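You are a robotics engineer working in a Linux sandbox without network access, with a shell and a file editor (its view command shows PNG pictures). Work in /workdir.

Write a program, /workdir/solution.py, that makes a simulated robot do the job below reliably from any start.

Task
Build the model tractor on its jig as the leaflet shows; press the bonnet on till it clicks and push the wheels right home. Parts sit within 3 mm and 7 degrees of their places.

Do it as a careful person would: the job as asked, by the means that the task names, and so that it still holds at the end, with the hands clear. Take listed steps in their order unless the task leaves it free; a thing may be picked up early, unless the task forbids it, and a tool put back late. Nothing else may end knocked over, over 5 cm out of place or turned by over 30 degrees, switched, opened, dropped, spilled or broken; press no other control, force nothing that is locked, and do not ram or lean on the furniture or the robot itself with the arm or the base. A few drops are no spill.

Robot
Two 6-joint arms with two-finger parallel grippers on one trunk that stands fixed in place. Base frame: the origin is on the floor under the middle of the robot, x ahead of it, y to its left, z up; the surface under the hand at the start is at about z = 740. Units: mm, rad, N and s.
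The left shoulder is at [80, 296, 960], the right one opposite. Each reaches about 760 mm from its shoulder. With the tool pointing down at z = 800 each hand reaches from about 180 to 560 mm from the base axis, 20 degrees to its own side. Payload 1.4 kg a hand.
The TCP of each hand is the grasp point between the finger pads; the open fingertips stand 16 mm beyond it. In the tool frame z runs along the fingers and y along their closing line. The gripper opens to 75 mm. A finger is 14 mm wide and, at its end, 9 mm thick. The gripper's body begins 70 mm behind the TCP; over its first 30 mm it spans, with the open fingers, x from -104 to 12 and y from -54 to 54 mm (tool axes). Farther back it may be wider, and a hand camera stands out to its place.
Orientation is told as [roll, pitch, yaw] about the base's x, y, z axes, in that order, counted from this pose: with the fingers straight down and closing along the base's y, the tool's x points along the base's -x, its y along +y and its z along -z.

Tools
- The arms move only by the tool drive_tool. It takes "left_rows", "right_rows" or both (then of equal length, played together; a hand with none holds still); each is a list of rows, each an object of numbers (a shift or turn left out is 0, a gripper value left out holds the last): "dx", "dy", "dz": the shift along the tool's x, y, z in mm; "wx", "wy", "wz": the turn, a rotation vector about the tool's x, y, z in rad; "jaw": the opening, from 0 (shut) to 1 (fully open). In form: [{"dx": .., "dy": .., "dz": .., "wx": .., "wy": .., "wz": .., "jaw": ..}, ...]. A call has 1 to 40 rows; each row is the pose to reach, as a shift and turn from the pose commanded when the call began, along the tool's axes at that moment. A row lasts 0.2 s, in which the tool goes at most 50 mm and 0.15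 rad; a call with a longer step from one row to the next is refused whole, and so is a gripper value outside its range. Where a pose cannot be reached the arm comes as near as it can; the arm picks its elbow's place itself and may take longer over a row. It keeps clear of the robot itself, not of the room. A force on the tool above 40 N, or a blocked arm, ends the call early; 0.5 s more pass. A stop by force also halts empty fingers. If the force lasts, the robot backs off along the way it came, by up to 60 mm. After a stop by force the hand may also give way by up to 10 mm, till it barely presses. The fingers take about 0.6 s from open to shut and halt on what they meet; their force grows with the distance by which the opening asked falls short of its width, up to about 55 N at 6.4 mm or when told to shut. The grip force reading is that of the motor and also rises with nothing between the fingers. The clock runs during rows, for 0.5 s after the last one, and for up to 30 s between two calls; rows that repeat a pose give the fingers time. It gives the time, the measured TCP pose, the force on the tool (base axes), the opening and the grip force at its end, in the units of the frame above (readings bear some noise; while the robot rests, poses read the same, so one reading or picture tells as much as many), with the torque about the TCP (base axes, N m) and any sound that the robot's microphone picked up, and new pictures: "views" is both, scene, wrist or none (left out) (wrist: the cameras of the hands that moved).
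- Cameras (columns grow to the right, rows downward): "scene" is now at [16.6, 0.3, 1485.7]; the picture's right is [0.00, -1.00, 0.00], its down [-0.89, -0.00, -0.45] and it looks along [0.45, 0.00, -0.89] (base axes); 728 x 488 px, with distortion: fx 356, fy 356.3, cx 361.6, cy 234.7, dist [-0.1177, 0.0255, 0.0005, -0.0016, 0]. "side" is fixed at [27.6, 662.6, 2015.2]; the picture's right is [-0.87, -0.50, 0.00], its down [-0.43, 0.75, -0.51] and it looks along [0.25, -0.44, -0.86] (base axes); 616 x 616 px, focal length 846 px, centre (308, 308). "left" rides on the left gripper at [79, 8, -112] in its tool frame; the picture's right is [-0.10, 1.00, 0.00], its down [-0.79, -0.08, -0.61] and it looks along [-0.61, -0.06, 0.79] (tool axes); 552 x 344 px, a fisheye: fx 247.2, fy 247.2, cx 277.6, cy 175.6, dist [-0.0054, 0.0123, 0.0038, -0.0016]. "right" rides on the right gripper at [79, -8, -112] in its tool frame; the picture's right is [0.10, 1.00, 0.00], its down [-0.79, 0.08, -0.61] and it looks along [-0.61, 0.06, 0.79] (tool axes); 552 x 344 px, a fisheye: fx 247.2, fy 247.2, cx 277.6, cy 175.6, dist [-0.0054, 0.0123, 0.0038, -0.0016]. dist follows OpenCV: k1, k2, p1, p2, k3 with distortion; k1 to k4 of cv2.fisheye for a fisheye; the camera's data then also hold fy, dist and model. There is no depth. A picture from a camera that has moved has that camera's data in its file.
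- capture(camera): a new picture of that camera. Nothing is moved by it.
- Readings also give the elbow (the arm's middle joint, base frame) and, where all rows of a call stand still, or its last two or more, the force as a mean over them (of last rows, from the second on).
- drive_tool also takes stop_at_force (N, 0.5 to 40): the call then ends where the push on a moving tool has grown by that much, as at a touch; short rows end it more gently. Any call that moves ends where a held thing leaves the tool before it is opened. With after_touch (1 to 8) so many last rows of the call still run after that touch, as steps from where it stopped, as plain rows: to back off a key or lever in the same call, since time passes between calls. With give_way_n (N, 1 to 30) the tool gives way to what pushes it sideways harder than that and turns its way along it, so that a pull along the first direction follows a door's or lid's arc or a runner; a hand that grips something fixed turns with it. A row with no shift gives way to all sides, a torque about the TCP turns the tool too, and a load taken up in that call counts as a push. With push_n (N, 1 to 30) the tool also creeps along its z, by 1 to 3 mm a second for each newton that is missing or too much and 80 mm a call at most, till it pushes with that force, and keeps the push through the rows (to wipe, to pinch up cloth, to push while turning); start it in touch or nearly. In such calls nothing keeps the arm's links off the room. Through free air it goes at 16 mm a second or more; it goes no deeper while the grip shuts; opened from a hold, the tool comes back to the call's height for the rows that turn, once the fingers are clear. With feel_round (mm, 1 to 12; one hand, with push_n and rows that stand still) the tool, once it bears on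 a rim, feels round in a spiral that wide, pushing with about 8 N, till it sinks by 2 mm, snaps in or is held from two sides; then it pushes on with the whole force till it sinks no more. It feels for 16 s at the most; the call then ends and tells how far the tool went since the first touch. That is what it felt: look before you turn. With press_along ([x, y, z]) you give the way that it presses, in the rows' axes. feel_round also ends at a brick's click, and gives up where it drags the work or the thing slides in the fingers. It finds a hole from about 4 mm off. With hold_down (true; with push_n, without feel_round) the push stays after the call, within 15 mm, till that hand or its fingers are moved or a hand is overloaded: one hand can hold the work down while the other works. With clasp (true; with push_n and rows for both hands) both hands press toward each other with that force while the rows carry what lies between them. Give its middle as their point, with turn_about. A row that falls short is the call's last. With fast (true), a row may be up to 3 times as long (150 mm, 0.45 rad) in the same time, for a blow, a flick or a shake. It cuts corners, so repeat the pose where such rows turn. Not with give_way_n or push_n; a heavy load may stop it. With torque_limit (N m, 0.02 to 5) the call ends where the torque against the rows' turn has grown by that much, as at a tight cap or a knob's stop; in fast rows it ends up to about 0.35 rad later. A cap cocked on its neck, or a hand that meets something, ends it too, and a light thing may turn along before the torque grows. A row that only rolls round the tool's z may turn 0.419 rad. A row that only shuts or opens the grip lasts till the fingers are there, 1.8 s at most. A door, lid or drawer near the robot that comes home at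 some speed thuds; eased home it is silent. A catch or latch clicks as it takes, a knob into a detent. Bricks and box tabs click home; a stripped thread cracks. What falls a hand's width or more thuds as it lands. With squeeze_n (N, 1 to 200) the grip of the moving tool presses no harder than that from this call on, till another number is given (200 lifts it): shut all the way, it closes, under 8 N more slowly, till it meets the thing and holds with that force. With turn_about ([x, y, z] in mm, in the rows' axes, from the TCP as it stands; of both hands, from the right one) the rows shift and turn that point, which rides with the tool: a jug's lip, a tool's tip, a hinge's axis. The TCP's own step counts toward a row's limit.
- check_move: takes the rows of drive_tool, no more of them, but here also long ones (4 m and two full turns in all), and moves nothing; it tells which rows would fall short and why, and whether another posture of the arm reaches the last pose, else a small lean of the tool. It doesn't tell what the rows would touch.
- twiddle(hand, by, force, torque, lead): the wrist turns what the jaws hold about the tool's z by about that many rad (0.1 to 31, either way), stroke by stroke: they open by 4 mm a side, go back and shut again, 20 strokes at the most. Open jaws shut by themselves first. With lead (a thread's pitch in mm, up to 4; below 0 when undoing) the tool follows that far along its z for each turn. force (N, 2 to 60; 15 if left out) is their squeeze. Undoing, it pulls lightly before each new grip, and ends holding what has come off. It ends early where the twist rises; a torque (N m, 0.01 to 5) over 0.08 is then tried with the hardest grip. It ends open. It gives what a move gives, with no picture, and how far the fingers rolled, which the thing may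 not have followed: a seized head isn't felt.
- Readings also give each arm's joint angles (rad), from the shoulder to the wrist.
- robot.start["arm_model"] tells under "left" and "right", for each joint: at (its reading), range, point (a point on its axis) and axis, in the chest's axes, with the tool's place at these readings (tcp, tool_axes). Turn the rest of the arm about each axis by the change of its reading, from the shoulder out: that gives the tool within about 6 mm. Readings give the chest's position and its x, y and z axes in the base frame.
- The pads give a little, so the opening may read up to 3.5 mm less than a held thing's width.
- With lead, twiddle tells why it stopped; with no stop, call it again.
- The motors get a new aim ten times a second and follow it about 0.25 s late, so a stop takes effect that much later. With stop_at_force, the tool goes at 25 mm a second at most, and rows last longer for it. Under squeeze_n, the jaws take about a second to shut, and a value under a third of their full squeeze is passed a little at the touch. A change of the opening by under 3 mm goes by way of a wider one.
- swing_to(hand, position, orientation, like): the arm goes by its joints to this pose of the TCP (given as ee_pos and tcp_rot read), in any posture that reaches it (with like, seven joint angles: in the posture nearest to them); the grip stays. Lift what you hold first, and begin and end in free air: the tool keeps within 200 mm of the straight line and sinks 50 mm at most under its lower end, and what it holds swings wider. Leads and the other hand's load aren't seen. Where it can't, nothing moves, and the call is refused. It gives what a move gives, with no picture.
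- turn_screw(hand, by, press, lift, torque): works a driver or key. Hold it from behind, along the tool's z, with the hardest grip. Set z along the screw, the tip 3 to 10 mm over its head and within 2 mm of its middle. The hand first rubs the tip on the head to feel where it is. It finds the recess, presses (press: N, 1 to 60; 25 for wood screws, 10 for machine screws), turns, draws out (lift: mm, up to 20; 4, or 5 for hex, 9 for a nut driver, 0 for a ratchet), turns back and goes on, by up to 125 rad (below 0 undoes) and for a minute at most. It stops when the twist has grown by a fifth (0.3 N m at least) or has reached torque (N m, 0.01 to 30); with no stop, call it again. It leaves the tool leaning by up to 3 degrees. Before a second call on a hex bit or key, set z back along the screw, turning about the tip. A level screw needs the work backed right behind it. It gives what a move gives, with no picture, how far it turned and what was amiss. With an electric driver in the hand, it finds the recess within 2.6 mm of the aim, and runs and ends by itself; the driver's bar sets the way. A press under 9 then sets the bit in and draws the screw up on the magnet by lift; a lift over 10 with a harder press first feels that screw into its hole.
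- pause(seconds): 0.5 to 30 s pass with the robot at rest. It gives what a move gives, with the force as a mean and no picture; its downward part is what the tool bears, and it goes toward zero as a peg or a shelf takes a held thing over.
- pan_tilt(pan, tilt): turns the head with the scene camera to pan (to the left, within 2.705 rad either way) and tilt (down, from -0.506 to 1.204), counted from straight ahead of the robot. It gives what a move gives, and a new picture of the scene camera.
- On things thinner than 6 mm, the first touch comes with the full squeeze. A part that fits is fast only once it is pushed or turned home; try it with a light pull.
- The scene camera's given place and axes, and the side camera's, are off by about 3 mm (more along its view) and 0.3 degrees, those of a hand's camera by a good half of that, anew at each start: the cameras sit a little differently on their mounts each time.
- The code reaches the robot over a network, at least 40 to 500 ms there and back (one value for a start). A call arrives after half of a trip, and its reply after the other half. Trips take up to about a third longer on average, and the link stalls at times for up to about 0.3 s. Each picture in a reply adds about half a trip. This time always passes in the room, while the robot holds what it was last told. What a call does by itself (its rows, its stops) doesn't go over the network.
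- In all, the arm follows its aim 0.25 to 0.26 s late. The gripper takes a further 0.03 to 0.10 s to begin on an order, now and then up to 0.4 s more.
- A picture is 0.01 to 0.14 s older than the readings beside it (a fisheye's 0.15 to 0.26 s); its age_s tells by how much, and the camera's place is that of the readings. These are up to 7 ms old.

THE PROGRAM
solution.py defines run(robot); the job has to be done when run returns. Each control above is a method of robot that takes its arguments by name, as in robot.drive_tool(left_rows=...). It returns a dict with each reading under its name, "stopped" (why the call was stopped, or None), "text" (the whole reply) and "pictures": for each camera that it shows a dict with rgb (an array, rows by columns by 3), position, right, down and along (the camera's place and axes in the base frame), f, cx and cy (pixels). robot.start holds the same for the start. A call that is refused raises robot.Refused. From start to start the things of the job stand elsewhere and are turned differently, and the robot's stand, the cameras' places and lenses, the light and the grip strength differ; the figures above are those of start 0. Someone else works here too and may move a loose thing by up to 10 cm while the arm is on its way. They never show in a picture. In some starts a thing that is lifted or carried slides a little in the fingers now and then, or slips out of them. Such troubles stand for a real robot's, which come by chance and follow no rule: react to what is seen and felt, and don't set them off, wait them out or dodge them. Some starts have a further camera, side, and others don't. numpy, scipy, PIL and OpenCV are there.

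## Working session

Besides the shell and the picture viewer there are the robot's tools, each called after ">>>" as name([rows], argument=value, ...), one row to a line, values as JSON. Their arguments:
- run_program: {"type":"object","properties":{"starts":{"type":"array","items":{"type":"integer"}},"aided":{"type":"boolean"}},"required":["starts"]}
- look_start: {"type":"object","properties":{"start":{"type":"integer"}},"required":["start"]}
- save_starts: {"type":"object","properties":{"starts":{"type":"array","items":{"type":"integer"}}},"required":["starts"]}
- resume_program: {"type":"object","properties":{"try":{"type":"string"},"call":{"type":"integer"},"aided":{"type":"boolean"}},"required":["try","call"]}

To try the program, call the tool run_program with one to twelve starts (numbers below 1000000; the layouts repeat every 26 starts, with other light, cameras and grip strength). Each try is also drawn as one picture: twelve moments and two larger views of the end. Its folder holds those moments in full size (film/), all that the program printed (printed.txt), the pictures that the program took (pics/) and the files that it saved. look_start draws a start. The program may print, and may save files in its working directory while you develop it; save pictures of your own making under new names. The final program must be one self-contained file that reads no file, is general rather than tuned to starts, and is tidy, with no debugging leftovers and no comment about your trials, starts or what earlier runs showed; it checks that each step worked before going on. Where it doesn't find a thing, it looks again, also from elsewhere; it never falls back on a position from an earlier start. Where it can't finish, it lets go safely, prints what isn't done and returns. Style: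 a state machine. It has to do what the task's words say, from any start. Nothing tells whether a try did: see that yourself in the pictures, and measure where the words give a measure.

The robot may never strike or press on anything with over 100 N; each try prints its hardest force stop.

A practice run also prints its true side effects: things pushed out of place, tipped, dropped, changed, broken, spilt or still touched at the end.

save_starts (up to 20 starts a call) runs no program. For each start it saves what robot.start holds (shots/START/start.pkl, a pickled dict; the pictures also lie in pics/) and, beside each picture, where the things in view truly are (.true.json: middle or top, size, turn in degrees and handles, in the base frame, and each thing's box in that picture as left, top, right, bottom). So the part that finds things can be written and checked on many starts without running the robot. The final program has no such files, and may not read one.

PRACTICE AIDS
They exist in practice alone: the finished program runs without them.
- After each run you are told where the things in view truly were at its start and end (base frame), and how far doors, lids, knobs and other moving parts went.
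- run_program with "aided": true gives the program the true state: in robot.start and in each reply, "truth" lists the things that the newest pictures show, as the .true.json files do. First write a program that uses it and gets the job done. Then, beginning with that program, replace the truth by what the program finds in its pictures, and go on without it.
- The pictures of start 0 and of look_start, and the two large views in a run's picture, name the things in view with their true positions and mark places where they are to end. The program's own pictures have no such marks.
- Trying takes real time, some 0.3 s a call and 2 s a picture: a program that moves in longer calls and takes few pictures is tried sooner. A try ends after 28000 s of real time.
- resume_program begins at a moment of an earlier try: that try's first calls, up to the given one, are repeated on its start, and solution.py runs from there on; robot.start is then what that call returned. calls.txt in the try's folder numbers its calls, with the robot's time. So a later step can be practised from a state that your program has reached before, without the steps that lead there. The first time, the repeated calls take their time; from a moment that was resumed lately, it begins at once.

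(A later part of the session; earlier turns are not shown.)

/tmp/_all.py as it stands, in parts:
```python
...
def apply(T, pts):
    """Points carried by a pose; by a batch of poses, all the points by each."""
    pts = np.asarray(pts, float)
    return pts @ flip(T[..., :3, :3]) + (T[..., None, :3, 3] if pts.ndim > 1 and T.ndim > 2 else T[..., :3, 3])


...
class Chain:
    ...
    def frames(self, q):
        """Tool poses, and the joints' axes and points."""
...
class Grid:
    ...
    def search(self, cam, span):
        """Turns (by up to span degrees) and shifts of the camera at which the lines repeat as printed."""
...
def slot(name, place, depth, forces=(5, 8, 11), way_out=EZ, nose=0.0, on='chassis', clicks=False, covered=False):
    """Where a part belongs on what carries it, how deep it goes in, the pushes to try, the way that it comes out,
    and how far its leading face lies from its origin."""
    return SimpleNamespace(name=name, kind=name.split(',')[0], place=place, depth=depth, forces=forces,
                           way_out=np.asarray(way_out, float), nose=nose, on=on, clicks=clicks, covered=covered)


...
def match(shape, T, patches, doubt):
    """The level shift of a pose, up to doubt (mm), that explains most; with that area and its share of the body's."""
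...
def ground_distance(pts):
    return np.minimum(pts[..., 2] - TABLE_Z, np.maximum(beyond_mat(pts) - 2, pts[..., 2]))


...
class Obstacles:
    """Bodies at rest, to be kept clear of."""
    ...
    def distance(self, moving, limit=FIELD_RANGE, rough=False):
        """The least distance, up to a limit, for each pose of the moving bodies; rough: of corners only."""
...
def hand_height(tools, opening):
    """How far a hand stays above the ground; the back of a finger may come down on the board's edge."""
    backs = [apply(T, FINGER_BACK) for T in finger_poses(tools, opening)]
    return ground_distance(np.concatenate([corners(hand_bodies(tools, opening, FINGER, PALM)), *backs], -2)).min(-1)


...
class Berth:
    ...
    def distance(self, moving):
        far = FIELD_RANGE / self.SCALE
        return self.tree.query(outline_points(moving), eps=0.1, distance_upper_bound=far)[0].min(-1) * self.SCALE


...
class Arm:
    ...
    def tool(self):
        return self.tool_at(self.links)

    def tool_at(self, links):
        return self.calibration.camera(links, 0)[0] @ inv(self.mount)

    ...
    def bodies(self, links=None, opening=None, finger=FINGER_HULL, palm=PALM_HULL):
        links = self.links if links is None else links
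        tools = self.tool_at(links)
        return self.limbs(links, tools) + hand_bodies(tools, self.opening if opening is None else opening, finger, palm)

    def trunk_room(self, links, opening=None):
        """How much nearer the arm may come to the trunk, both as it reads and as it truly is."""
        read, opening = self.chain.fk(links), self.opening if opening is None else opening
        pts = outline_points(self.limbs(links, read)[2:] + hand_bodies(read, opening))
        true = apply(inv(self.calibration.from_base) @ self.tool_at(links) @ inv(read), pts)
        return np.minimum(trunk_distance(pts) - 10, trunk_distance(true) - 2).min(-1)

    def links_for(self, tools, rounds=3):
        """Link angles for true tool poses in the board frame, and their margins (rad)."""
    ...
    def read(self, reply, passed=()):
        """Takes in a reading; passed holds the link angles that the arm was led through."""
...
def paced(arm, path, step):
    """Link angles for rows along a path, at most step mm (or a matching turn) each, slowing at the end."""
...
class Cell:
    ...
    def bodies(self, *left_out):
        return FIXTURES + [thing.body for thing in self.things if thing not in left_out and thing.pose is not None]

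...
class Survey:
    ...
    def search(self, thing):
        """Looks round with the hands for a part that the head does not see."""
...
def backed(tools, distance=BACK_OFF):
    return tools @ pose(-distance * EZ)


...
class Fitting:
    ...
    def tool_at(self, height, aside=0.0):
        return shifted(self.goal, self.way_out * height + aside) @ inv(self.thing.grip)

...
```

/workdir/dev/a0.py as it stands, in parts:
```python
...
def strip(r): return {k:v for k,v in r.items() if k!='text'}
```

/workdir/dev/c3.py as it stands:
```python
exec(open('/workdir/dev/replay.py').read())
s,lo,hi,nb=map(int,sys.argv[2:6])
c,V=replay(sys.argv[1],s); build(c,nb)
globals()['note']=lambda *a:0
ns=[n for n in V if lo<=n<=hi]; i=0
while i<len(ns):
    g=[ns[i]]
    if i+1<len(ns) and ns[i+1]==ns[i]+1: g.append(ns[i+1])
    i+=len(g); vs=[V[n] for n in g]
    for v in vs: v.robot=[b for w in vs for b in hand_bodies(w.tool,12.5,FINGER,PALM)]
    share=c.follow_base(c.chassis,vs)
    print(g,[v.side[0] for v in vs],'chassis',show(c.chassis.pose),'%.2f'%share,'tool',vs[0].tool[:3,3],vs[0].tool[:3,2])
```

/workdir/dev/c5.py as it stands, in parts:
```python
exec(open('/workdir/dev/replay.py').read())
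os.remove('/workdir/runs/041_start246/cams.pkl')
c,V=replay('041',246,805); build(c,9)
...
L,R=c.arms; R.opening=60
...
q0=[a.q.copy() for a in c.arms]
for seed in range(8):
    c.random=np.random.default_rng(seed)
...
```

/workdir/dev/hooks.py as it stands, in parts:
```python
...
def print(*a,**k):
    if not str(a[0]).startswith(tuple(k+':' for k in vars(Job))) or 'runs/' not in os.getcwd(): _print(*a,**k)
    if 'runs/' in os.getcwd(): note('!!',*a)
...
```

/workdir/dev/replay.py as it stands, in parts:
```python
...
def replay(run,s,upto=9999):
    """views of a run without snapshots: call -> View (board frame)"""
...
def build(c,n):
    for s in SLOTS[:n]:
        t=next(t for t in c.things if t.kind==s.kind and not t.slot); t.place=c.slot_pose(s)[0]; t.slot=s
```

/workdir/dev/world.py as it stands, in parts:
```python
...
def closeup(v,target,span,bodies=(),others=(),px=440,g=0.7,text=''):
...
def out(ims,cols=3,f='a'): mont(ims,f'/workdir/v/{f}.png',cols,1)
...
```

```bash
cd /workdir && cat >> dev/c5.py <<'EOF'
print('----')
for a,q in zip(c.arms,q0): a.q=q.copy()
for arm,op in ((L,75),(R,50.5),(R,55),(R,60),(R,66),(R,75)):
    arm.opening=op; p=np.vstack([arm.links,paced(arm,[arm.home],32)])[:6]
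    print(arm.side,op)
    for t in c.things:
        if t.slot or t is c.chassis:
            for i,b in enumerate(arm.bodies(p)):
                d=Obstacles([t.body]).distance([b])
                if d.min()<9: print('  ',t.slot.name if t.slot else 'chassis',i,d)
print(R.tool_at(p)[:,:3,3])
ims=[closeup(V[n],(30,40,70),330,px=520,text=str(n)) for n in (799,804,805)]
out(ims,3)
EOF
sed -i 's/for seed in range(8)/for seed in range(0)/' dev/c5.py; OMP_NUM_THREADS=1 timeout 550 python3 -u dev/c5.py | cut -c1-200
```

```text
right tool [[-1.   0.   0.1 58.3]
 [ 0.1  0.9  0.5 51. ]
 [-0.1  0.5 -0.9 63.1]] cam [-33.4  -6.5 146.4] left cam [ 26.1 247.  142.6] [-41.7 140.9  85.8]
room [array([8.]), array([-0.3])]
----
left 75
   bonnet 6 [ 7.9 13.9 20.9 22.  22.  22. ]
right 50.5
   mudguard, right 7 [ 1.8  3.6  8.3 13.9 20.4 22. ]
right 55
   mudguard, right 7 [ 0.3  3.1  7.6 13.4 20.  22. ]
right 60
   mudguard, right 7 [-0.3  2.7  7.2 12.9 19.7 22. ]
right 66
   mudguard, right 7 [-0.2  2.1  6.7 12.5 19.2 22. ]
right 75
   mudguard, right 7 [-0.2  2.1  6.1 11.9 18.8 22. ]
[[ 58.3  51.   63.2]
 [ 62.   43.6  70.2]
 [ 66.5  34.   79.1]
 [ 71.4  22.1  89.8]
 [ 76.4   8.  102. ]
 [ 81.3  -8.2 115.5]]
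```

View /workdir/v/a.png

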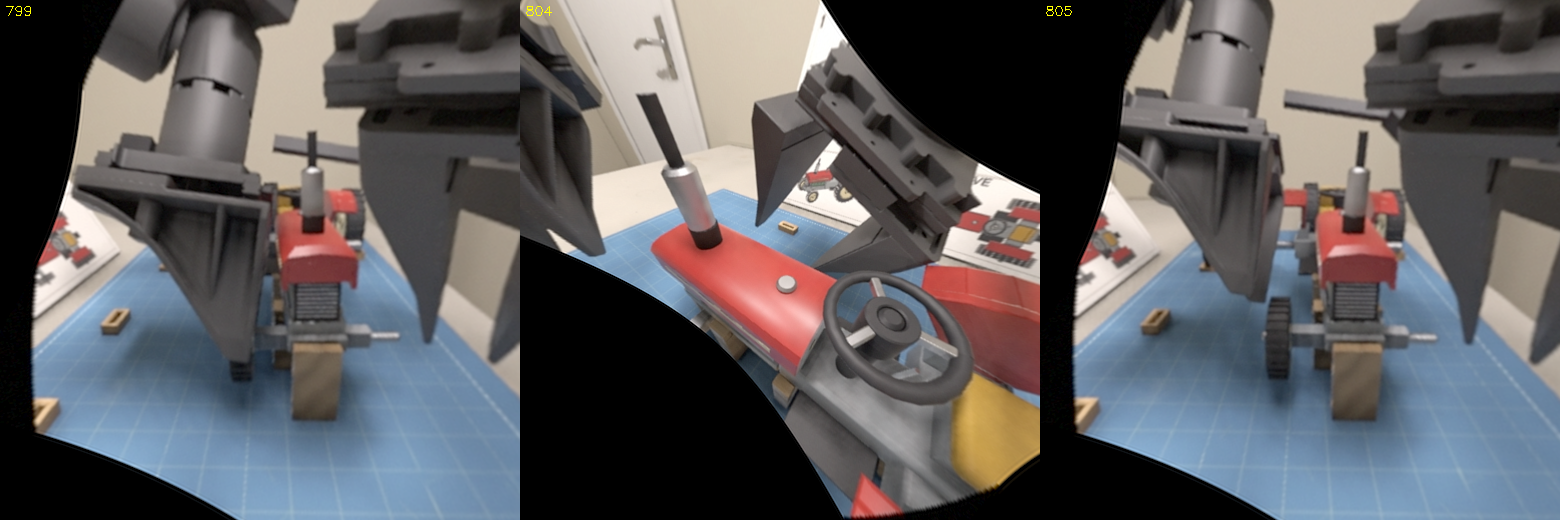

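```bash
cd /workdir && sed -n 395,548p runs/041_start246/calls.txt | awk '{printf "%s:%s:%s ", $1,$2,substr($4,1,3)}'; echo; ls runs/041_start246/pics | grep png | sort -n | awk -F_ '$1>=364 && $1<=570' | tr '\n' ' '; OMP_NUM_THREADS=1 timeout 550 python3 -u dev/c3.py 041 246 400 570 4 | cut -c1-130
```

```text
395:666.5:cap 396:666.7:che 397:672.5:dri 398:672.5:cap 399:672.7:cap 400:672.9:che 401:678.7:dri 402:678.8:cap 403:678.9:cap 404:679.1:che 405:682.3:dri 406:682.4:cap 407:682.5:cap 408:682.8:che 409:688.5:dri 410:688.6:cap 411:688.7:cap 412:689.0:che 413:692.1:dri 414:692.2:cap 415:692.3:cap 416:692.6:che 417:698.5:dri 418:698.5:cap 419:698.7:cap 420:698.9:che 421:702.3:dri 422:702.4:cap 423:702.5:cap 424:702.8:che 425:708.6:dri 426:708.6:cap 427:708.8:cap 428:709.0:che 429:714.8:dri 430:714.9:cap 431:715.0:cap 432:715.2:che 433:718.4:dri 434:718.5:cap 435:718.6:cap 436:718.8:che 437:724.6:dri 438:724.7:cap 439:724.8:cap 440:725.0:che 441:728.8:dri 442:728.9:cap 443:729.0:cap 444:729.2:che 445:732.8:dri 446:732.9:cap 447:733.0:cap 448:733.3:che 449:736.8:dri 450:736.9:cap 451:737.1:cap 452:738.4:dri 453:739.4:dri 454:739.5:che 455:742.3:dri 456:742.3:cap 457:742.5:cap 458:742.8:che 459:749.4:dri 460:749.5:che 461:753.5:dri 462:753.5:cap 463:754.2:che 464:758.4:dri 465:758.5:cap 466:758.7:che 467:762.4:dri 468:762.5:che 469:767.7:dri 470:768.6:dri 471:768.7:che 472:770.9:dri 473:771.0:cap 474:772.0:che 475:779.6:dri 476:780.5:che 477:785.9:dri 478:786.0:cap 479:786.1:cap 480:786.5:che 481:789.3:dri 482:789.4:cap 483:789.5:cap 484:789.8:che 485:792.7:dri 486:792.8:cap 487:792.9:cap 488:793.2:che 489:797.1:dri 490:797.2:cap 491:797.4:cap 492:798.5:dri 493:799.5:dri 494:799.6:che 495:802.4:dri 496:802.5:cap 497:802.6:cap 498:803.0:che 499:810.2:dri 500:810.3:che 501:815.6:dri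 502:815.7:cap 503:818.6:che 504:822.8:dri 505:822.8:cap 506:823.3:che 507:828.9:dri 508:829.0:cap 509:831.0:che 510:835.6:dri 511:835.6:cap 512:835.8:che 513:839.8:dri 514:839.9:che 515:844.2:dri 516:845.0:swi 517:845.8:dri 518:845.9:che 519:848.4:dri 520:848.5:che 521:855.7:dri 522:855.8:cap 523:858.9:che 524:863.1:dri 525:863.1:cap 526:863.8:che 527:868.1:dri 528:868.2:cap 529:870.1:che 530:874.7:dri 531:874.8:cap 532:874.9:che 533:878.7:dri 534:878.8:che 535:884.1:dri 536:885.1:dri 537:885.2:che 538:887.3:dri 539:887.4:cap 540:888.4:che 541:897.0:dri 542:897.1:cap 543:898.0:swi 544:898.1:che 545:905.0:dri 546:905.1:cap 547:905.3:che 548:909.0:dri 
364_scene.png 367_left.png 377_left.png 385_left.png 386_right.png 389_left.png 390_right.png 393_left.png 394_right.png 397_left.png 398_right.png 401_left.png 402_right.png 405_left.png 406_right.png 410_left.png 411_right.png 414_left.png 415_right.png 418_left.png 419_right.png 422_left.png 423_right.png 426_left.png 427_right.png 430_left.png 431_right.png 434_left.png 435_right.png 439_left.png 440_right.png 443_left.png 444_right.png 447_left.png 448_right.png 451_left.png 452_right.png 455_left.png 456_right.png 459_left.png 460_right.png 463_left.png 464_right.png 468_left.png 469_right.png 472_left.png 473_right.png 476_left.png 477_right.png 480_left.png 481_right.png 484_left.png 485_right.png 488_left.png 489_right.png 492_left.png 493_right.png 498_left.png 499_right.png 505_scene.png 508_left.png 516_left.png 521_left.png 522_right.png 525_left.png 526_right.png 529_left.png 530_right.png 534_left.png 535_right.png 540_left.png 541_right.png 546_scene.png 549_left.png 552_left.png 555_left.png 566_scene.png 569_left.png [401, 402] ['l', 'r'] chassis (0.5 -0.4 0.1|0.0 0.0 0.2) 0.60 tool [  5.5 -63.8 101.5] [ 0.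  -0.3 -1. ]
[405, 406] ['l', 'r'] chassis (0.5 -0.4 0.1|0.0 0.0 0.2) 0.60 tool [  1.9 -61.9 100.4] [-0.  -0.3 -1. ]
[410, 411] ['l', 'r'] chassis (0.5 -0.4 0.1|0.0 -0.0 0.3) 0.60 tool [  1.3 -63.3  99.5] [-0.  -0.3 -1. ]
[414, 415] ['l', 'r'] chassis (0.5 -0.3 0.1|0.0 0.0 0.3) 0.60 tool [  1.3 -63.2  99.5] [-0.  -0.3 -1. ]
[418, 419] ['l', 'r'] chassis (0.5 -0.3 0.1|-0.0 0.0 0.3) 0.60 tool [  4.3 -62.  101.2] [-0.  -0.3 -1. ]
[422, 423] ['l', 'r'] chassis (0.5 -0.3 0.1|-0.0 -0.0 0.3) 0.59 tool [  4.6 -62.7 101.3] [ 0.  -0.3 -1. ]
[426, 427] ['l', 'r'] chassis (0.5 -0.3 0.1|0.0 0.0 0.3) 0.60 tool [  3.7 -60.2 101.3] [-0.  -0.3 -1. ]
[430, 431] ['l', 'r'] chassis (0.5 -0.4 0.1|0.0 0.0 0.3) 0.60 tool [  7.2 -64.  101.5] [ 0.  -0.3 -1. ]
[434, 435] ['l', 'r'] chassis (0.5 -0.3 0.1|-0.0 0.0 0.3) 0.60 tool [  2.1 -61.7 100.2] [-0.  -0.3 -1. ]
[439, 440] ['l', 'r'] chassis (0.5 -0.3 0.1|0.0 0.0 0.3) 0.59 tool [  1.5 -62.7  99.4] [-0.  -0.3 -1. ]
[443, 444] ['l', 'r'] chassis (0.5 -0.3 0.1|0.0 0.0 0.3) 0.59 tool [  1.6 -62.9  99.4] [-0.  -0.3 -1. ]
[447, 448] ['l', 'r'] chassis (0.5 -0.3 0.1|-0.0 -0.0 0.3) 0.59 tool [  3.5 -61.6 101.2] [-0.  -0.3 -1. ]
[451, 452] ['l', 'r'] chassis (0.5 -0.3 0.1|-0.0 -0.0 0.3) 0.60 tool [  3.8 -62.4 101.2] [-0.  -0.3 -1. ]
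[455, 456] ['l', 'r'] chassis (0.5 -0.3 0.1|0.0 0.0 0.3) 0.60 tool [  1.6 -62.   99.6] [-0.  -0.3 -1. ]
[459, 460] ['l', 'r'] chassis (0.5 -0.3 0.1|0.0 0.0 0.3) 0.60 tool [  1.4 -62.8  99.2] [-0.  -0.3 -0.9]
[463, 464] ['l', 'r'] chassis (0.5 -0.3 0.1|0.0 0.0 0.3) 0.59 tool [  2.7 -61.  100.5] [-0.  -0.3 -1. ]
[468, 469] ['l', 'r'] chassis (0.5 -0.2 0.1|0.0 -0.0 0.3) 0.60 tool [  1.6 -62.6  99.3] [-0.  -0.3 -1. ]
[472, 473] ['l', 'r'] chassis (0.5 -0.3 0.1|0.0 0.0 0.4) 0.60 tool [  1.8 -62.6  99.3] [-0.  -0.3 -0.9]
[476, 477] ['l', 'r'] chassis (0.5 -0.3 0.1|0.0 0.0 0.4) 0.60 tool [  2.  -62.5  99.8] [-0.  -0.3 -1. ]
[480, 481] ['l', 'r'] chassis (0.2 -0.3 0.1|0.0 0.0 0.5) 0.60 tool [  1.6 -63.6  93.2] [-0.  -0.3 -1. ]
[484, 485] ['l', 'r'] chassis (0.2 -0.2 0.1|0.0 0.0 0.5) 0.60 tool [  1.9 -63.   92.1] [-0.  -0.3 -1. ]
[488, 489] ['l', 'r'] chassis (0.2 -0.2 0.1|-0.0 0.0 0.5) 0.60 tool [  1.9 -62.7  91.9] [-0.  -0.3 -0.9]
[492, 493] ['l', 'r'] chassis (0.2 -0.2 0.1|0.0 0.0 0.5) 0.60 tool [  1.9 -62.5  91.9] [-0.  -0.3 -0.9]
[498, 499] ['l', 'r'] chassis (0.2 -0.2 0.0|0.0 -0.0 0.3) 0.59 tool [ -0.2 -50.7 131.9] [-0.  -0.3 -0.9]
[508] ['l'] chassis (-0.0 0.0 -0.0|-0.0 0.0 0.0) 0.35 tool [  7.6 379.7  45.8] [ 0.4  0.  -0.9]
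[516] ['l'] chassis (0.0 0.0 0.0|0.0 0.0 0.0) 0.35 tool [ 31.8 381.8  40.4] [ 0.4  0.  -0.9]
[521, 522] ['l', 'r'] chassis (0.2 -0.3 -0.0|-0.0 -0.0 0.4) 0.55 tool [  1.4 -15.8 148.1] [-0.1 -0.4 -0.9]
[525, 526] ['l', 'r'] chassis (0.2 -0.2 -0.0|-0.0 -0.0 0.5) 0.53 tool [  1.1 -16.5 129.5] [-0.1 -0.4 -0.9]
[529, 530] ['l', 'r'] chassis (0.1 -0.3 -0.0|-0.0 0.0 0.4) 0.53 tool [  2.  -15.  123.3] [-0.1 -0.4 -0.9]
[534, 535] ['l', 'r'] chassis (0.2 -0.4 -0.0|-0.0 0.0 0.4) 0.52 tool [  1.5 -15.3 115. ] [-0.1 -0.4 -0.9]
[540, 541] ['l', 'r'] chassis (0.4 -0.4 -0.0|-0.0 0.0 0.1) 0.53 tool [  5.4   1.5 158.1] [-0.1 -0.4 -0.9]
[549] ['l'] chassis (0.1 -0.2 0.0|0.0 0.0 0.1) 0.48 tool [-69.4 236.5  58.5] [ 0.1 -0.4 -0.9]
[552] ['l'] chassis (0.0 0.0 0.0|0.0 0.0 0.0) 0.35 tool [-30.3 238.6  51.2] [ 0.4 -0.  -0.9]
[555] ['l'] chassis (0.0 0.0 0.0|0.0 0.0 0.0) 0.35 tool [-121.1  291.3   61.2] [ 0.2 -0.3 -0.9]
[569] ['l'] chassis (0.1 -0.3 0.1|0.1 0.0 -0.0) 0.55 tool [-74.9 270.9  64.7] [ 0.4 -0.2 -0.9]
```

```bash
cd /workdir && cat > dev/c6.py <<'EOF'
exec(open('/workdir/dev/replay.py').read())
os.remove('/workdir/runs/041_start246/cams.pkl')
c,V=replay('041',246,555); build(c,6); L,R=c.arms
print(L.tool[:3].round(2)); T=backed(L.tool,-42); links,m=L.links_for(T); print(links,m,L.chain.lo,L.chain.hi)
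print('ground',hand_height(T[None],20.),'hull',[ground_distance(apply(P,s.corners)).min() for s,P in L.bodies(links,20.)],'trunk',L.trunk_room(np.array([L.links,links])))
print(L.chain.frames(links)[2].round(0))
f=lambda n:cv2.imread(glob.glob(f'/workdir/runs/041_start246/pics/{n}_*.png')[0])
out([f(555),f(546)[150:494,:552],f(566)[150:494,:552],f(569)],2)
EOF
OMP_NUM_THREADS=1 timeout 550 python3 -u dev/c6.py | cut -c1-200; ls runs/041_start246/film
```

```text
[[   0.5   -0.8    0.2 -121.1]
 [  -0.7   -0.6   -0.3  291.3]
 [   0.4   -0.    -0.9   61.2]]
[-0.3  0.3  2.7  0.1  1.1  1.9] 0.1742917555650556 [-2.6 -1.5  0.  -1.5  0.  -2.1] [3.  2.1 3.1 1.5 3.1 2.1]
ground [7.6] hull [np.float64(409.7696346555819), np.float64(353.1136168308946), np.float64(296.4575990062073), np.float64(239.80158118152005), np.float64(183.14556335683264), np.float64(117.938706986
[[  60.  300.  919.]
 [  79.  307.  960.]
 [ 154.  334. 1212.]
 [ 246.  367.  979.]
 [ 288.  383.  908.]
 [ 259.  356.  874.]]
00_0s.png
01_71s.png
02_165s.png
03_260s.png
04_493s.png
05_749s.png
06_955s.png
07_1231s.png
08_1473s.png
09_1620s.png
10_1776s.png
11_1923s.png
```

View /workdir/v/a.png

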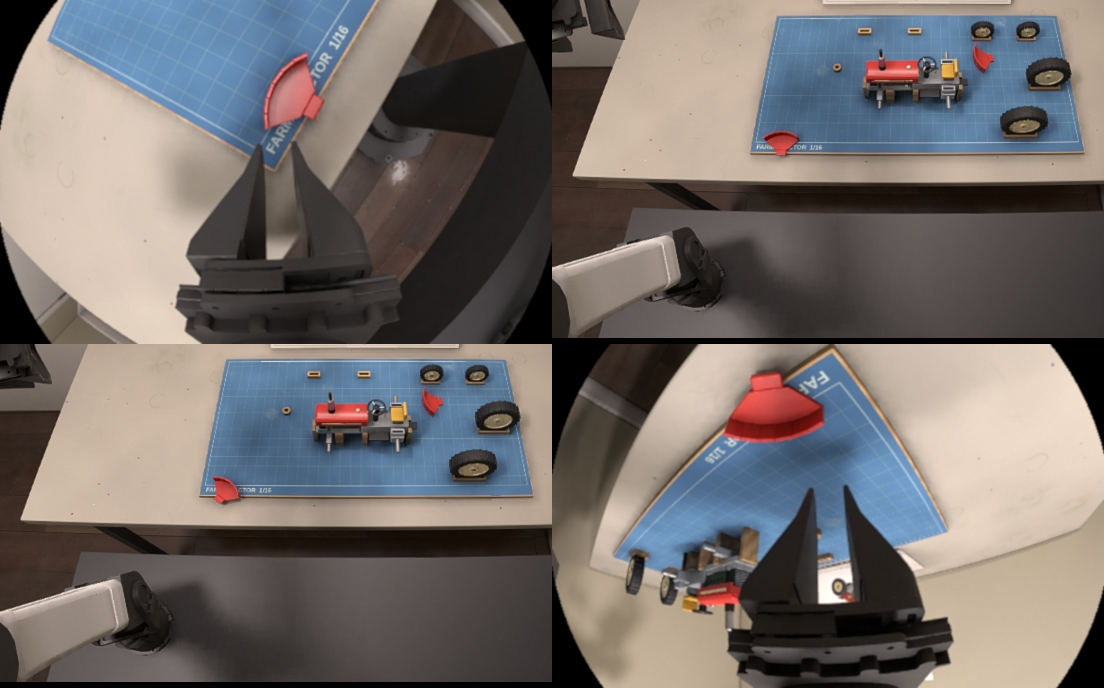

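```bash
cd /workdir && cat dev/a8.py; cat > dev/c7.py <<'EOF'
import glob,re,sys
for f in sorted(glob.glob('/workdir/runs/03[3-9]*/log.txt')+glob.glob('/workdir/runs/04*/log.txt')):
    on=False; out=[]
    for l in open(f):
        if l.startswith('['): on='enter bonnet' in l or 'push_home bonnet' in l
        elif on:
            m=re.match(r' +(peck|wiggle)',l)
            if m:
                v=[list(map(float,x.split())) for x in re.findall(r'\[([^\]|]*)\]',l)]
                h=float(re.search(r'(?:\] |wiggle )(-?[\d.]+) \[',l).group(1))
                if m.group(1)=='peck': roll=float(re.search(r'\|(\S+) (\S+)',l).group(2)); a=v[1]
                else: roll=-float(re.search(r'\|(\S+) (\S+)',l).group(2)); a=v[0]
                out.append('%s%.1f(%.1f,%.1f)%s'%(m.group(1)[0],h,a[0],a[1],'!%.0f'%-roll if abs(roll)>3 else ''))
            elif l.startswith('!!'): out.append(l.strip()[:45])
    print(f.split('/')[-2].replace('start',''),' '.join(out)[:330])
EOF
python3 dev/c7.py
```

```text
import glob,re,sys
for d in sorted(glob.glob('runs/%s_start*'%(sys.argv[2] if len(sys.argv)>2 else '03[46-9]'))):
    L=open(d+'/log.txt').read().split('\n'); cur=None; out=[]
    for l in L:
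        m=re.match(r'\[(\d+)\] (\w+) (.*)',l)
        if m:
            if m[2]=='enter' and sys.argv[1] in m[3]: cur=[m[3][-5]+':']; out.append(cur)
            elif m[2] not in('push_home','release'): cur=None
            elif cur is not None: cur.append({'push_home':'|','release':'>'}[m[2]])
            continue
        if cur is None: continue
        m=re.match(r'  leaning (\S+) (\S+) \(.*\|\S+ (\S+) ',l)
        if m and float(m[2])>float(m[1])+0.1 and abs(float(m[3]))>2.5: cur.append('(%d)'%round(float(m[3])))
        if l.startswith('  peck'): cur.append('p')
        if l.startswith('  wiggle'): cur.append('w')
        if l.startswith('  pressed'): cur.append('P')
        if l.startswith('!!'): cur.append('!')
    print(d[5:].replace('_start',':'),' '.join(''.join(c) for c in out))
033_11 p-0.7(1.2,1.6) p-0.4(-1.1,0.4) w-6.7(-0.1,-0.7)!19 !! push_home: the bonnet has missed its slot p-0.6(-1.6,1.4) p-0.8(-1.0,0.6) w-11.2(0.3,0.3)!13
033_12 p-3.3(0.7,1.7)
033_13 p-4.0(0.2,0.1)
033_14 p-0.5(0.1,1.4) w-10.8(0.4,0.3)
033_25 p-2.8(0.3,0.6)
033_4 p-0.3(-2.4,-0.5) p-0.1(-1.2,1.2) !! enter: the left arm cannot go that way p-0.1(-2.1,0.7) p-3.7(0.9,-1.0)
033_5 p-0.5(1.5,0.2) w-9.7(0.9,-0.6)
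033_7 p-2.2(0.4,-0.6) w-7.7(0.2,3.0)
033_8 p-1.1(-1.1,-1.1) w-5.3(-0.7,0.5) !! push_home: the bonnet has missed its slot p5.5(10.7,-36.2) !! enter: the bonnet does not go in
033_9 p-0.1(0.2,0.6) w-11.2(-0.1,0.1)
034_104 p-0.6(1.1,2.5) p-0.4(-0.3,1.1) w-9.9(-1.0,1.3)
034_105 p-0.5(0.7,-1.6) p-0.2(0.1,-1.2) w-10.8(-0.1,2.6)
034_106 p-2.0(-1.2,1.3)!6 p-0.6(-1.3,0.4) w-4.7(0.3,-0.7)!13
034_119 p-2.8(0.3,-0.2)
034_120 p-2.1(-1.4,1.7)!9 p-2.4(-1.5,1.1)!8
034_121 p-3.8(3.7,-1.4) p-1.0(-1.8,-1.2) p-1.5(0.0,-0.9) w-6.5(-0.1,1.2) !! push_home: the bonnet has missed its slot p-0.8(-0.5,-2.0) p-2.2(0.1,0.9)
034_122 p-2.1(-1.3,-0.6)!6 p-1.5(-0.9,0.1)!4 p-1.4(-2.5,-0.9)!4 p-2.1(-2.0,-0.7)!6 p-2.8(-1.4,-0.4)!8
034_124 p-2.5(-1.3,-1.3)!6
034_125 p-0.6(1.2,1.5) p-4.0(0.4,-0.2)
034_126 p0.2(0.1,-0.0) w-8.5(-0.3,0.3)
036_133 p-1.4(-0.2,0.3)!5 p-0.6(0.4,-0.3) w-10.6(0.3,2.1)
036_137 p-2.8(-1.0,-0.7)!6
036_146 p-0.9(-0.5,-1.8) p-3.0(0.6,0.2)
036_147 p-1.0(0.7,-1.2) w-11.7(-0.3,0.2)
036_150 p-2.4(-1.7,0.4)!5
037_159 p-0.2(0.2,1.3) w-10.3(0.2,3.3)
037_162 p-0.0(-1.7,-0.7) p-0.2(-1.4,0.9) w-5.5(0.5,3.0) p-0.3(-0.7,1.0) w-11.2(-0.1,2.7)
037_164 p-0.5(-0.6,-1.5) w-9.0(0.1,-0.3)
037_167 p-5.3(0.5,-0.1) !! push_home: the right hand was stopped in r
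037_169 p-0.9(1.3,-0.1) w-6.3(0.9,1.7)
037_171 p-3.7(0.5,-0.1)
037_172 p-0.6(-1.8,-0.3) p-0.2(-0.5,-0.1) w-6.2(-0.4,1.8)
037_174 p-4.2(0.3,0.2)
037_175 p-0.2(-0.9,0.0) w-12.8(-0.3,0.1)
037_181 p-1.9(-2.8,-0.9)!6 p-1.9(-3.0,0.1)!6 p-0.7(0.0,-1.2) w-4.2(0.2,1.0) !! push_home: the left arm cannot go that way p-2.0(0.4,-1.2) w-11.5(-0.9,1.1)
038_183 p-5.0(4.2,-1.9) p0.9(-0.5,1.2) w-9.6(-0.5,1.6)
038_185 p-0.5(1.4,1.0) w-11.4(0.2,0.5)
038_188 p-1.5(-0.2,-1.0)!6 p-1.6(-0.1,1.3)!7 !! enter: the chassis gives way to the bonnet p-0.5(0.4,0.7) w-8.6(-0.2,-0.4)
038_192 p-0.9(-0.0,-2.8)!4 p-1.3(-2.1,-1.1)!5 p-1.2(-1.2,-1.1)!4 p-1.2(-0.2,-0.3)!6 !! enter: the chassis gives way to the bonnet p-3.7(-0.1,-1.4)
038_200 p-2.3(-0.2,-1.0)
038_202 p-1.5(-1.1,-0.1)!7 p-1.5(-1.0,-0.3)!7 !! enter: the chassis gives way to the bonnet p-1.6(-0.9,0.2)!6 p-0.9(-1.9,0.5)!4 p-1.0(-1.7,1.0)!5 !! enter: the chassis gives way to the bonnet p-3.2(-0.0,0.2)
038_205 p-2.0(-0.9,-1.0)!5 p-2.3(-0.2,1.2)
038_206 p-3.4(0.7,-1.0)
038_207 p-1.4(-1.1,-0.4)!6 p-0.9(-2.1,-0.1)!4 p-2.5(-2.4,-0.4)!7 !! push_home: the left arm cannot go that way p-2.2(-2.1,-0.7)!5
038_211 p-0.8(0.1,-0.2) w-10.8(-0.1,1.2)
039_208 p-0.0(0.1,-0.0) w-12.1(0.2,3.1)
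039_210 p-4.8(-0.3,1.4)
039_212 p-2.2(0.7,-0.7)
039_213 p-0.1(-0.2,0.2) w-11.7(-0.3,0.6)
039_215 p-4.5(0.3,0.9)
039_216 p-0.5(0.3,0.8) w-12.7(0.1,0.3)
039_217 p0.4(0.1,-1.0) w-10.0(-0.0,1.4)
039_219 p-0.5(-1.4,-0.5) w-8.5(-0.4,-0.1)
039_220 p-0.5(-0.0,2.4) p-0.5(2.0,1.5) p-0.1(-0.1,-0.3) w-12.0(-0.2,-0.2)
039_221 p-0.0(-1.1,0.5) w-9.6(-0.3,0.5)
040_222 p0.1(-1.4,0.3) w-6.1(0.5,-1.2)!18 !! push_home: the left hand was stopped in ro !! enter: the left hand is at the end of its  p-2.2(-2.0,-1.3)!5 !! push_home: the chassis is not where it was !! enter: the chassis is not where it was p1.8(1.4,-1.3) p-3.3(-0.5,-0.0)
040_223 p-3.4(0.3,1.0)
040_224 p-3.4(0.4,-0.3)
040_225 p-2.9(-0.4,-2.0) !! push_home: the left hand was stopped in ro p-2.6(-0.0,1.1)
040_227 p-3.8(0.2,-0.7)
040_229 p-3.3(0.3,-0.2)
040_230 p-3.2(0.3,0.7)
040_231 p-0.3(-1.1,-1.0) w-9.7(-0.0,-0.0)
040_232 p-0.7(0.1,-0.1) w-2.3(-0.2,-2.5)!4 !! push_home: the bonnet has missed its slot p-5.9(0.6,0.1)
040_237 
```

```bash
cd /workdir && grep -h "has left" runs/02[1-9]*/log.txt runs/03*/log.txt 2>/dev/null | sort | uniq -c; grep -l "has left" runs/02[1-9]*/log.txt runs/03*/log.txt | tr '\n' ' '; ls -d runs/02[1-9]_* runs/03*_* | wc -l; grep -B6 "has left" runs/03[1-9]*/log.txt | grep "\[[0-9]*\] \|has left" | cut -c1-120; cat src/52_search.py
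```

```text
      8 !! the mudguard has left the left hand
      5 !! the mudguard has left the right hand
      1 !! the rear wheel has left the right hand
      1 !! the seat has left the left hand
runs/026_start1/log.txt runs/030_start10/log.txt runs/030_start18/log.txt runs/030_start19/log.txt runs/034_start106/log.txt runs/034_start120/log.txt runs/036_start133/log.txt runs/036_start147/log.txt runs/038_start188/log.txt runs/038_start200/log.txt runs/039_start215/log.txt runs/039_start220/log.txt 103
runs/034_start106/log.txt-[614] insert mudguard, left
runs/034_start106/log.txt:!! the mudguard has left the left hand
runs/034_start120/log.txt-[650] insert mudguard, right
runs/034_start120/log.txt-[656] recover mudguard, right
runs/034_start120/log.txt:!! the mudguard has left the left hand
runs/034_start120/log.txt-[731] examine mudguard, left
runs/034_start120/log.txt-[737] take mudguard, left
runs/034_start120/log.txt:!! the mudguard has left the left hand
runs/034_start120/log.txt-[1023] insert mudguard, left
runs/034_start120/log.txt:!! the mudguard has left the left hand
runs/036_start133/log.txt-[734] examine front wheel, right
runs/036_start133/log.txt:!! the mudguard has left the right hand
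runs/036_start147/log.txt:!! the mudguard has left the left hand
runs/038_start188/log.txt-[549] insert mudguard, left
runs/038_start188/log.txt:!! the mudguard has left the left hand
runs/038_start200/log.txt-[400] hand_over mudguard, right
runs/038_start200/log.txt:!! the mudguard has left the right hand
runs/039_start215/log.txt-[594] insert rear wheel, right
runs/039_start215/log.txt:!! the rear wheel has left the right hand
runs/039_start220/log.txt-[504] recover mudguard, left
runs/039_start220/log.txt-[515] insert mudguard, left
runs/039_start220/log.txt:!! the mudguard has left the left hand
# ----------------------------------------------------------------------------------------------
# Recognising a loose part: how it may rest, and which of these poses explains the colours best
# ----------------------------------------------------------------------------------------------
def turns_about(axis, count):
    return spin(axis, np.arange(count) * 360 / count)


def wheel_turns(count):
    return np.concatenate([turns_about(EX, count), turns_about(EX, count) @ spin(EZ, 180)])


SYMMETRIES = {'engine': turns_about(EZ, 2), 'radiator': turns_about(EZ, 2), 'exhaust': turns_about(EZ, 24),
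              'steering wheel': turns_about(EZ, 3), 'front wheel': wheel_turns(24), 'rear wheel': wheel_turns(120)}
MAIN_PAINTS = {'rear wheel': 'black', 'bonnet': 'red', 'front wheel': 'black', 'mudguard': 'red', 'engine': 'green',
               'seat': 'yellow', 'radiator': 'black', 'steering wheel': 'black', 'exhaust': 'black'}


def symmetries(kind):
    return SYMMETRIES.get(kind, pose()[None])


def beyond_mat(pts):
    return np.maximum(MAT_LO - pts[..., :2], pts[..., :2] - MAT_HI).max(-1)


def set_down(shape, T):
    """The pose raised or lowered till the shape touches the mat or the table."""
    pts = apply(T, shape.skin)
    return shifted(T, EZ * (np.where(beyond_mat(pts) > 0, TABLE_Z, 0) - pts[..., 2]).max(-1)[..., None])


@lru_cache
def rests(kind):
    """The turns in which a part can lie on level ground, each with the angle that it takes to tip it over."""
    shape, found = SHAPES[kind], []
    hulls = [ConvexHull(v) for v, _ in shape.solids]
    centre = np.average([hull.points.mean(0) for hull in hulls], 0, [hull.volume for hull in hulls])
    for plane in np.unique(ConvexHull(shape.corners).equations.round(3), axis=0):
        down, height = unit(plane[:3]), -plane[:3] @ centre - plane[3]
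        R = Rotation.align_vectors([-EZ], [down])[0].as_matrix()
        pts = (shape.corners - centre) @ R.T
        feet = pts[pts[:, 2] < 0.25 - height, :2]
        found.append((np.degrees(np.arctan2(-ConvexHull(feet, qhull_options='QJ').equations[:, 2].max(), height)), R))
    kept = []
    for steadiness, R in sorted(found, key=lambda rest: -rest[0]):
        if steadiness > 3 and all((symmetries(kind)[:, :3, :3] @ other[2] @ R[2]).max() < 0.93 for _, other in kept):
            kept.append((steadiness, R))
    return kept


@lru_cache
def resting_turns(kind):
    """Poses about the part's middle: each way to rest, turned round the vertical in steps."""
    kept = np.zeros((0, 4, 4))
    for T in np.concatenate([turns_about(EZ, 24) @ pose(R=R) for _, R in rests(kind)]):
        if np.einsum('nij,sij->ns', kept, T @ symmetries(kind)).max(initial=0) < 2 + 2 * np.cos(deg(11)):
            kept = np.concatenate([kept, [T]])
    return kept @ pose(-SHAPES[kind].middle)


class Patch:
    """What a view shows on a level grid: the evidence, from -1 to 1, for something of a given paint."""

    def __init__(self, view, middle, half, step, others):
        self.eye, self.step, (nx, ny) = view.eye, step, np.round(np.broadcast_to(half, 2) / step).astype(int)
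        self.pts = middle + step * np.moveaxis(np.mgrid[-nx:nx + 1, -ny:ny + 1, :1][..., 0], 0, -1)
        uv, self.open = view.pixels(self.pts)
        self.like = lru_cache(None)(partial(likeness, cv2.GaussianBlur(view.colours(uv), (0, 0), 0.6)))
        d = self.pts - view.eye
        below = self.pts + d * (self.pts[..., 2:] - TABLE_Z / 2) / np.maximum(-d[..., 2:], 1e-3)
        beyond = beyond_mat(below)
        leaflet = (below[..., 0] > 235) & (np.abs(below[..., 1]) < 260)
        areas = [('mat', beyond < 10), ('line', beyond < 10), ('table', beyond > -10), ('wood', np.abs(beyond) < 12),
                 ('grey', leaflet), ('floor', leaflet | (below[..., 0] < TABLE_FRONT + 8))]
        self.usual, self.maps = reduce(np.maximum, (self.like(paint) * area for paint, area in areas)), {}
        for body in view.robot:
            self.allow_for(*body, 2 if view.lens.fisheye else 40)
        for body in others:
            self.allow_for(*body)

    def window(self, shape, T, border, more=0):
        """The ranges of cells that a body may cover, and some more, kept off the border."""
        d, eye = apply(T, shape.corners) - self.eye, self.eye - self.pts[0, 0]
        cells = (eye - d * eye[2] / np.minimum(d[:, 2:], -1))[:, :2] / self.step
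        lo = np.clip(cells.min(0).astype(int) - more, border, np.array(self.open.shape) - border - 1)
        hi = np.clip(cells.max(0).astype(int) + 2 + more, lo + 1, np.array(self.open.shape) - border)
        return slice(lo[0], hi[0]), slice(lo[1], hi[1])

    def allow_for(self, shape, T, doubt=2):
        """A known body hides the grid where it is nearer, and its paints are no evidence where it is farther."""
        more = int(1 + doubt / self.step)
        window = self.window(shape, T, 0, more + 1)
        d = self.pts[window] - self.eye
        reach = reach_along([(shape, T)], self.eye, d.reshape(-1, 3)).reshape(d.shape[:2])
        if np.isfinite(reach).any():
            reach = ndimage.minimum_filter(reach, 1 + 2 * more)
            self.open[window] &= reach > 1
            for paint in set(shape.paints):
                self.usual[window] = np.maximum(self.usual[window], self.like(paint)[window] * np.isfinite(reach))
            self.maps = {}

    def evidence(self, paints):
        if paints not in self.maps:
            maps = [(self.like(paint) - self.usual) * self.open for paint in paints]
            self.maps[paints] = np.dstack(maps).astype(np.float32)
        return self.maps[paints]

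    def spots(self, kind):
        """Where the paint of a part gathers, most first."""
        evidence = ndimage.grey_opening(np.maximum(self.evidence((MAIN_PAINTS[kind],))[..., 0], 0), 2)
        evidence *= (self.pts[..., 0] < 245) | (np.abs(self.pts[..., 1]) > 260)
        width = 0.4 * SHAPES[kind].radius / self.step
        heaps = ndimage.gaussian_filter(evidence, width)
        tops = (heaps == ndimage.maximum_filter(heaps, int(3 * width))) & (heaps > 0.08)
        return self.pts[tops][np.argsort(-heaps[tops])]

    def scores(self, shape, T, span):
        """The area (mm2) that a body explains, for each shift by up to span cells; and the area that it shows."""
        window, paints = self.window(shape, T, span), tuple(sorted(set(shape.paints)))
        d = self.pts[window] - self.eye
        met = shape.paints_met(apply(inv(T), self.eye), d.reshape(-1, 3) @ T[:3, :3]).reshape(d.shape[:2])
        evidence = self.evidence(paints)[tuple(slice(side.start - span, side.stop + span) for side in window)]
        scores = cv2.matchTemplate(evidence, (met[..., None] == paints).astype(np.float32), cv2.TM_CCORR)
        return scores * self.step ** 2, ((met != '') & self.open[window]).sum() * self.step ** 2


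def match(shape, T, patches, doubt):
    """The level shift of a pose, up to doubt (mm), that explains most; with that area and its share of the body's."""
    step = patches[0].step
    span = int(doubt / step)
    scores, shown = map(sum, zip(*(patch.scores(shape, T, span) for patch in patches)))
    best = np.unravel_index(scores.argmax(), scores.shape)
    return SimpleNamespace(pose=shifted(T, np.r_[np.array(best) - span, 0] * step), area=scores[best],
                           quality=scores[best] / (shown + 30), shown=shown)


def right_way_up(T, views):
    """A radiator's pose with its plain, darker end as the foot; unchanged where the views do not tell."""
    lighter = 0.0
    for view in views:
        facing = unit(apply(inv(T), view.eye))[1]
        pts = np.array([[(x, 5.85 * np.sign(facing), z) for x in range(-7, 8)] for z in (3, 4.5, 34.9, 36.4)])
        uv, inside = view.pixels(apply(T, pts))
        foot, top = np.log(view.colours(uv).reshape(2, -1).mean(1) + 10)
        lighter += (foot - top) * (abs(facing) > 0.3 and inside.all() and view.trust == 1)
    return T @ spin(EX, 180, (0, 0, SHAPES['radiator'].hi[2])) if lighter > 0.1 * T[2, 2] else T


def recognise(kind, spot, views, others, doubt):
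    """The best pose for a part near a spot."""
    shape = SHAPES[kind]
    step = max(shape.radius / 26, min(size(spot - view.eye) / view.lens.f[0] for view in views))
    patches = [Patch(view, spot, 1.7 * shape.radius + doubt, step, others) for view in views]
    props = min([abs(beyond_mat(spot))] + [other.outside(apply(inv(T), spot)) for other, T in others])

    def rated(found, lean, factor=1.0):
        found.lean, upright = lean, found.pose[2, 2] > 0.85
        found.worth = found.area * factor * (1 - 0.1 * size(lean)) * (1 + upright * step / shape.radius)
        return found

    def tried(T, doubt, lean=0 * EZ):
        return rated(match(shape, set_down(shape, T), patches, doubt), lean)

    def fitted(found, prior, factor):
        fit = fit_edges(shape, found.pose, views, others, prior)
        found = rated(match(shape, fit.pose, patches, 0), found.lean, factor * (0.3 + fit.share))
        found.share = fit.share
        return found

    def best_of(some, count):
        return sorted(some, key=lambda found: -found.worth)[:count]

    def leant(found):
        for _ in range(4):
            about = pose(apply(found.pose, shape.middle))
            found, before = best_of([found] + [
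                tried(about @ pose(R=turn(w)) @ inv(about) @ found.pose, 3 * step, found.lean + w * (1, 1, 0))
                for w in np.vstack([np.eye(3), -np.eye(3)]) * deg([10, 10, 6])], 1)[0], found
            if found is before:
                break
        return found

    level = best_of([tried(T, doubt) for T in pose(spot) @ resting_turns(kind)], 12)
    level = [found for i, found in enumerate(level) if all(
        apart(found.pose, other.pose @ symmetries(kind))[1].min() > 20 for other in level[:i])][:4]
    fits = [fitted(found, leeway((step, step, 0.3), (0.7, 0.7, 6)), 1.0) for found in
            best_of([tried(found.pose, 3 * step) for found in level], 4)]
    if props < shape.radius + doubt:
        fits += [fitted(found, leeway(1.5 * step, 4), 0.95) for found in best_of(map(leant, level), 3)]
    found = best_of(fits, 1)[0]
    if kind == 'radiator':
        found.pose = right_way_up(found.pose, views)
    return found
```

```bash
cd /workdir && for f in $(grep -l "heard.*pop" runs/0[2-4]*/log.txt); do echo == $f; grep -E "heard|bonnet|pressed (14|22|31)" $f | grep -v "identify\|examine\|take bon\|insert bon" | cut -c1-150 | head -24; done 2>&1 | head -130
```

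```text
== runs/026_start1/log.txt
[98] choose bonnet
[116] enter bonnet
[128] push_home bonnet
  pressed 14 [-0.1 2.0 6.0|0.6 -0.5 0.2] 0.66 [2.8, -0.2, 12.4] base (0.0 -0.1 0.0|-0.1 -0.1 -0.2) pics/159_right.png
   >> 132 heard: snap
  pressed 22 [-0.5 0.8 -0.5|-0.4 0.6 0.0] 0.65 [-2.3, 2.3, 23.8] base (-0.1 0.3 0.3|-0.2 0.1 0.1) pics/162_right.png
[134] release bonnet
  seating bonnet [0.4 0.1 0.1|0.2 -0.3 0.1] 0.72 375 pics/167_right.png
[139] tick_off bonnet
   >> 231 heard: thud
   >> 242 left hand out of reach, approached as far as the arm can: row 1 (row 1: joint 4 at its end (1 is at the shoulder); short by 29.0 mm and 0.12
== runs/028_start6/log.txt
[124] choose bonnet
[154] enter bonnet
[162] push_home bonnet
   >> 164 heard: snap
  pressed 14 [0.1 0.2 -0.0|-0.2 -0.3 0.0] 0.63 [4.0, -2.1, 12.3] base (-0.4 -0.0 0.3|-0.1 -0.1 -0.1) pics/196_right.png
[166] release bonnet
  seating bonnet [0.4 0.1 0.1|0.3 -0.5 0.1] 0.71 332 pics/203_right.png
[172] tick_off bonnet
   >> 198 heard: pop
   >> 202 heard: snap
   >> 206 heard: pop
  seating bonnet [-0.3 0.4 -0.5|-0.1 0.1 1.0] 0.70 325 pics/1148_right.png
  seating bonnet [-0.6 -0.1 -0.7|-0.5 -0.2 1.0] 0.67 422 pics/1166_right.png
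  seating bonnet [-0.2 0.0 -0.6|-0.5 -0.4 1.0] 0.73 430 pics/1183_right.png
== runs/033_start7/log.txt
[148] choose bonnet
[176] enter bonnet
[188] push_home bonnet
   >> 190 heard: snap
  pressed 14 [-0.1 0.8 -0.5|0.3 0.1 0.5] 0.66 [-2.2, 2.4, 17.5] base (0.3 0.6 0.1|-0.1 0.0 -0.1) pics/223_right.png
[192] release bonnet
   >> 193 heard: pop
  seating bonnet [0.2 -0.3 0.7|0.2 0.6 0.3] 0.68 345 pics/229_right.png
[198] tick_off bonnet
[198] grip_again bonnet
!! the bonnet is not right home
[208] push_home bonnet
   >> 210 heard: snap
  pressed 14 [-0.0 -1.5 -0.5|-0.4 -0.1 -0.2] 0.64 [-5.2, 3.4, 14.8] base (-0.2 0.6 0.1|-0.0 0.0 -0.1) pics/243_left.png
[211] release bonnet
  seating bonnet [0.2 0.2 0.1|0.2 -0.4 -0.0] 0.74 183 pics/249_left.png
[216] tick_off bonnet
  seating bonnet [-0.2 -0.0 -0.2|-0.3 1.0 -0.2] 0.67 378 pics/817_right.png
== runs/037_start159/log.txt
[138] choose bonnet
[165] enter bonnet
[177] push_home bonnet
   >> 179 heard: snap
  pressed 14 [0.1 0.2 -0.2|-0.0 -0.3 0.2] 0.62 0.53 [-3.0, 3.8, 2.8] base (-0.5 -0.3 0.1|-0.1 -0.0 -0.1) pics/213_right.png
[181] release bonnet
  seating bonnet [0.3 0.1 -0.3|0.6 -0.2 0.1] 0.67 327 pics/219_right.png
[187] tick_off bonnet
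   >> 575 heard: pop
[605] grip_again bonnet
!! the bonnet is not right home
   >> 613 heard: snap
[613] push_home bonnet
  pressed 14 [1.9 0.7 1.2|0.9 -0.6 -2.2] 0.56 0.60 [2.5, -4.1, 1.0] base (-0.2 -0.4 0.0|-0.0 0.0 0.3) pics/668_left.png
  pressed 22 [1.7 0.9 1.3|0.1 -0.6 -2.3] 0.56 0.61 [5.3, -5.8, 2.2] base (-0.1 -0.2 0.1|-0.0 -0.0 0.3) pics/671_left.png
  pressed 31 [1.8 0.6 1.1|0.7 -0.2 -2.4] 0.56 0.61 [4.3, -4.0, 5.6] base (-0.0 -0.2 0.0|-0.0 0.0 0.3) pics/674_left.png
[622] release bonnet
   >> 624 heard: pop
  seating bonnet [1.6 0.4 1.2|0.7 0.7 -2.6] 0.70 168 pics/679_left.png
[627] tick_off bonnet
[627] grip_again bonnet
!! the bonnet is not right home
   >> 633 heard: snap
[633] push_home bonnet
```

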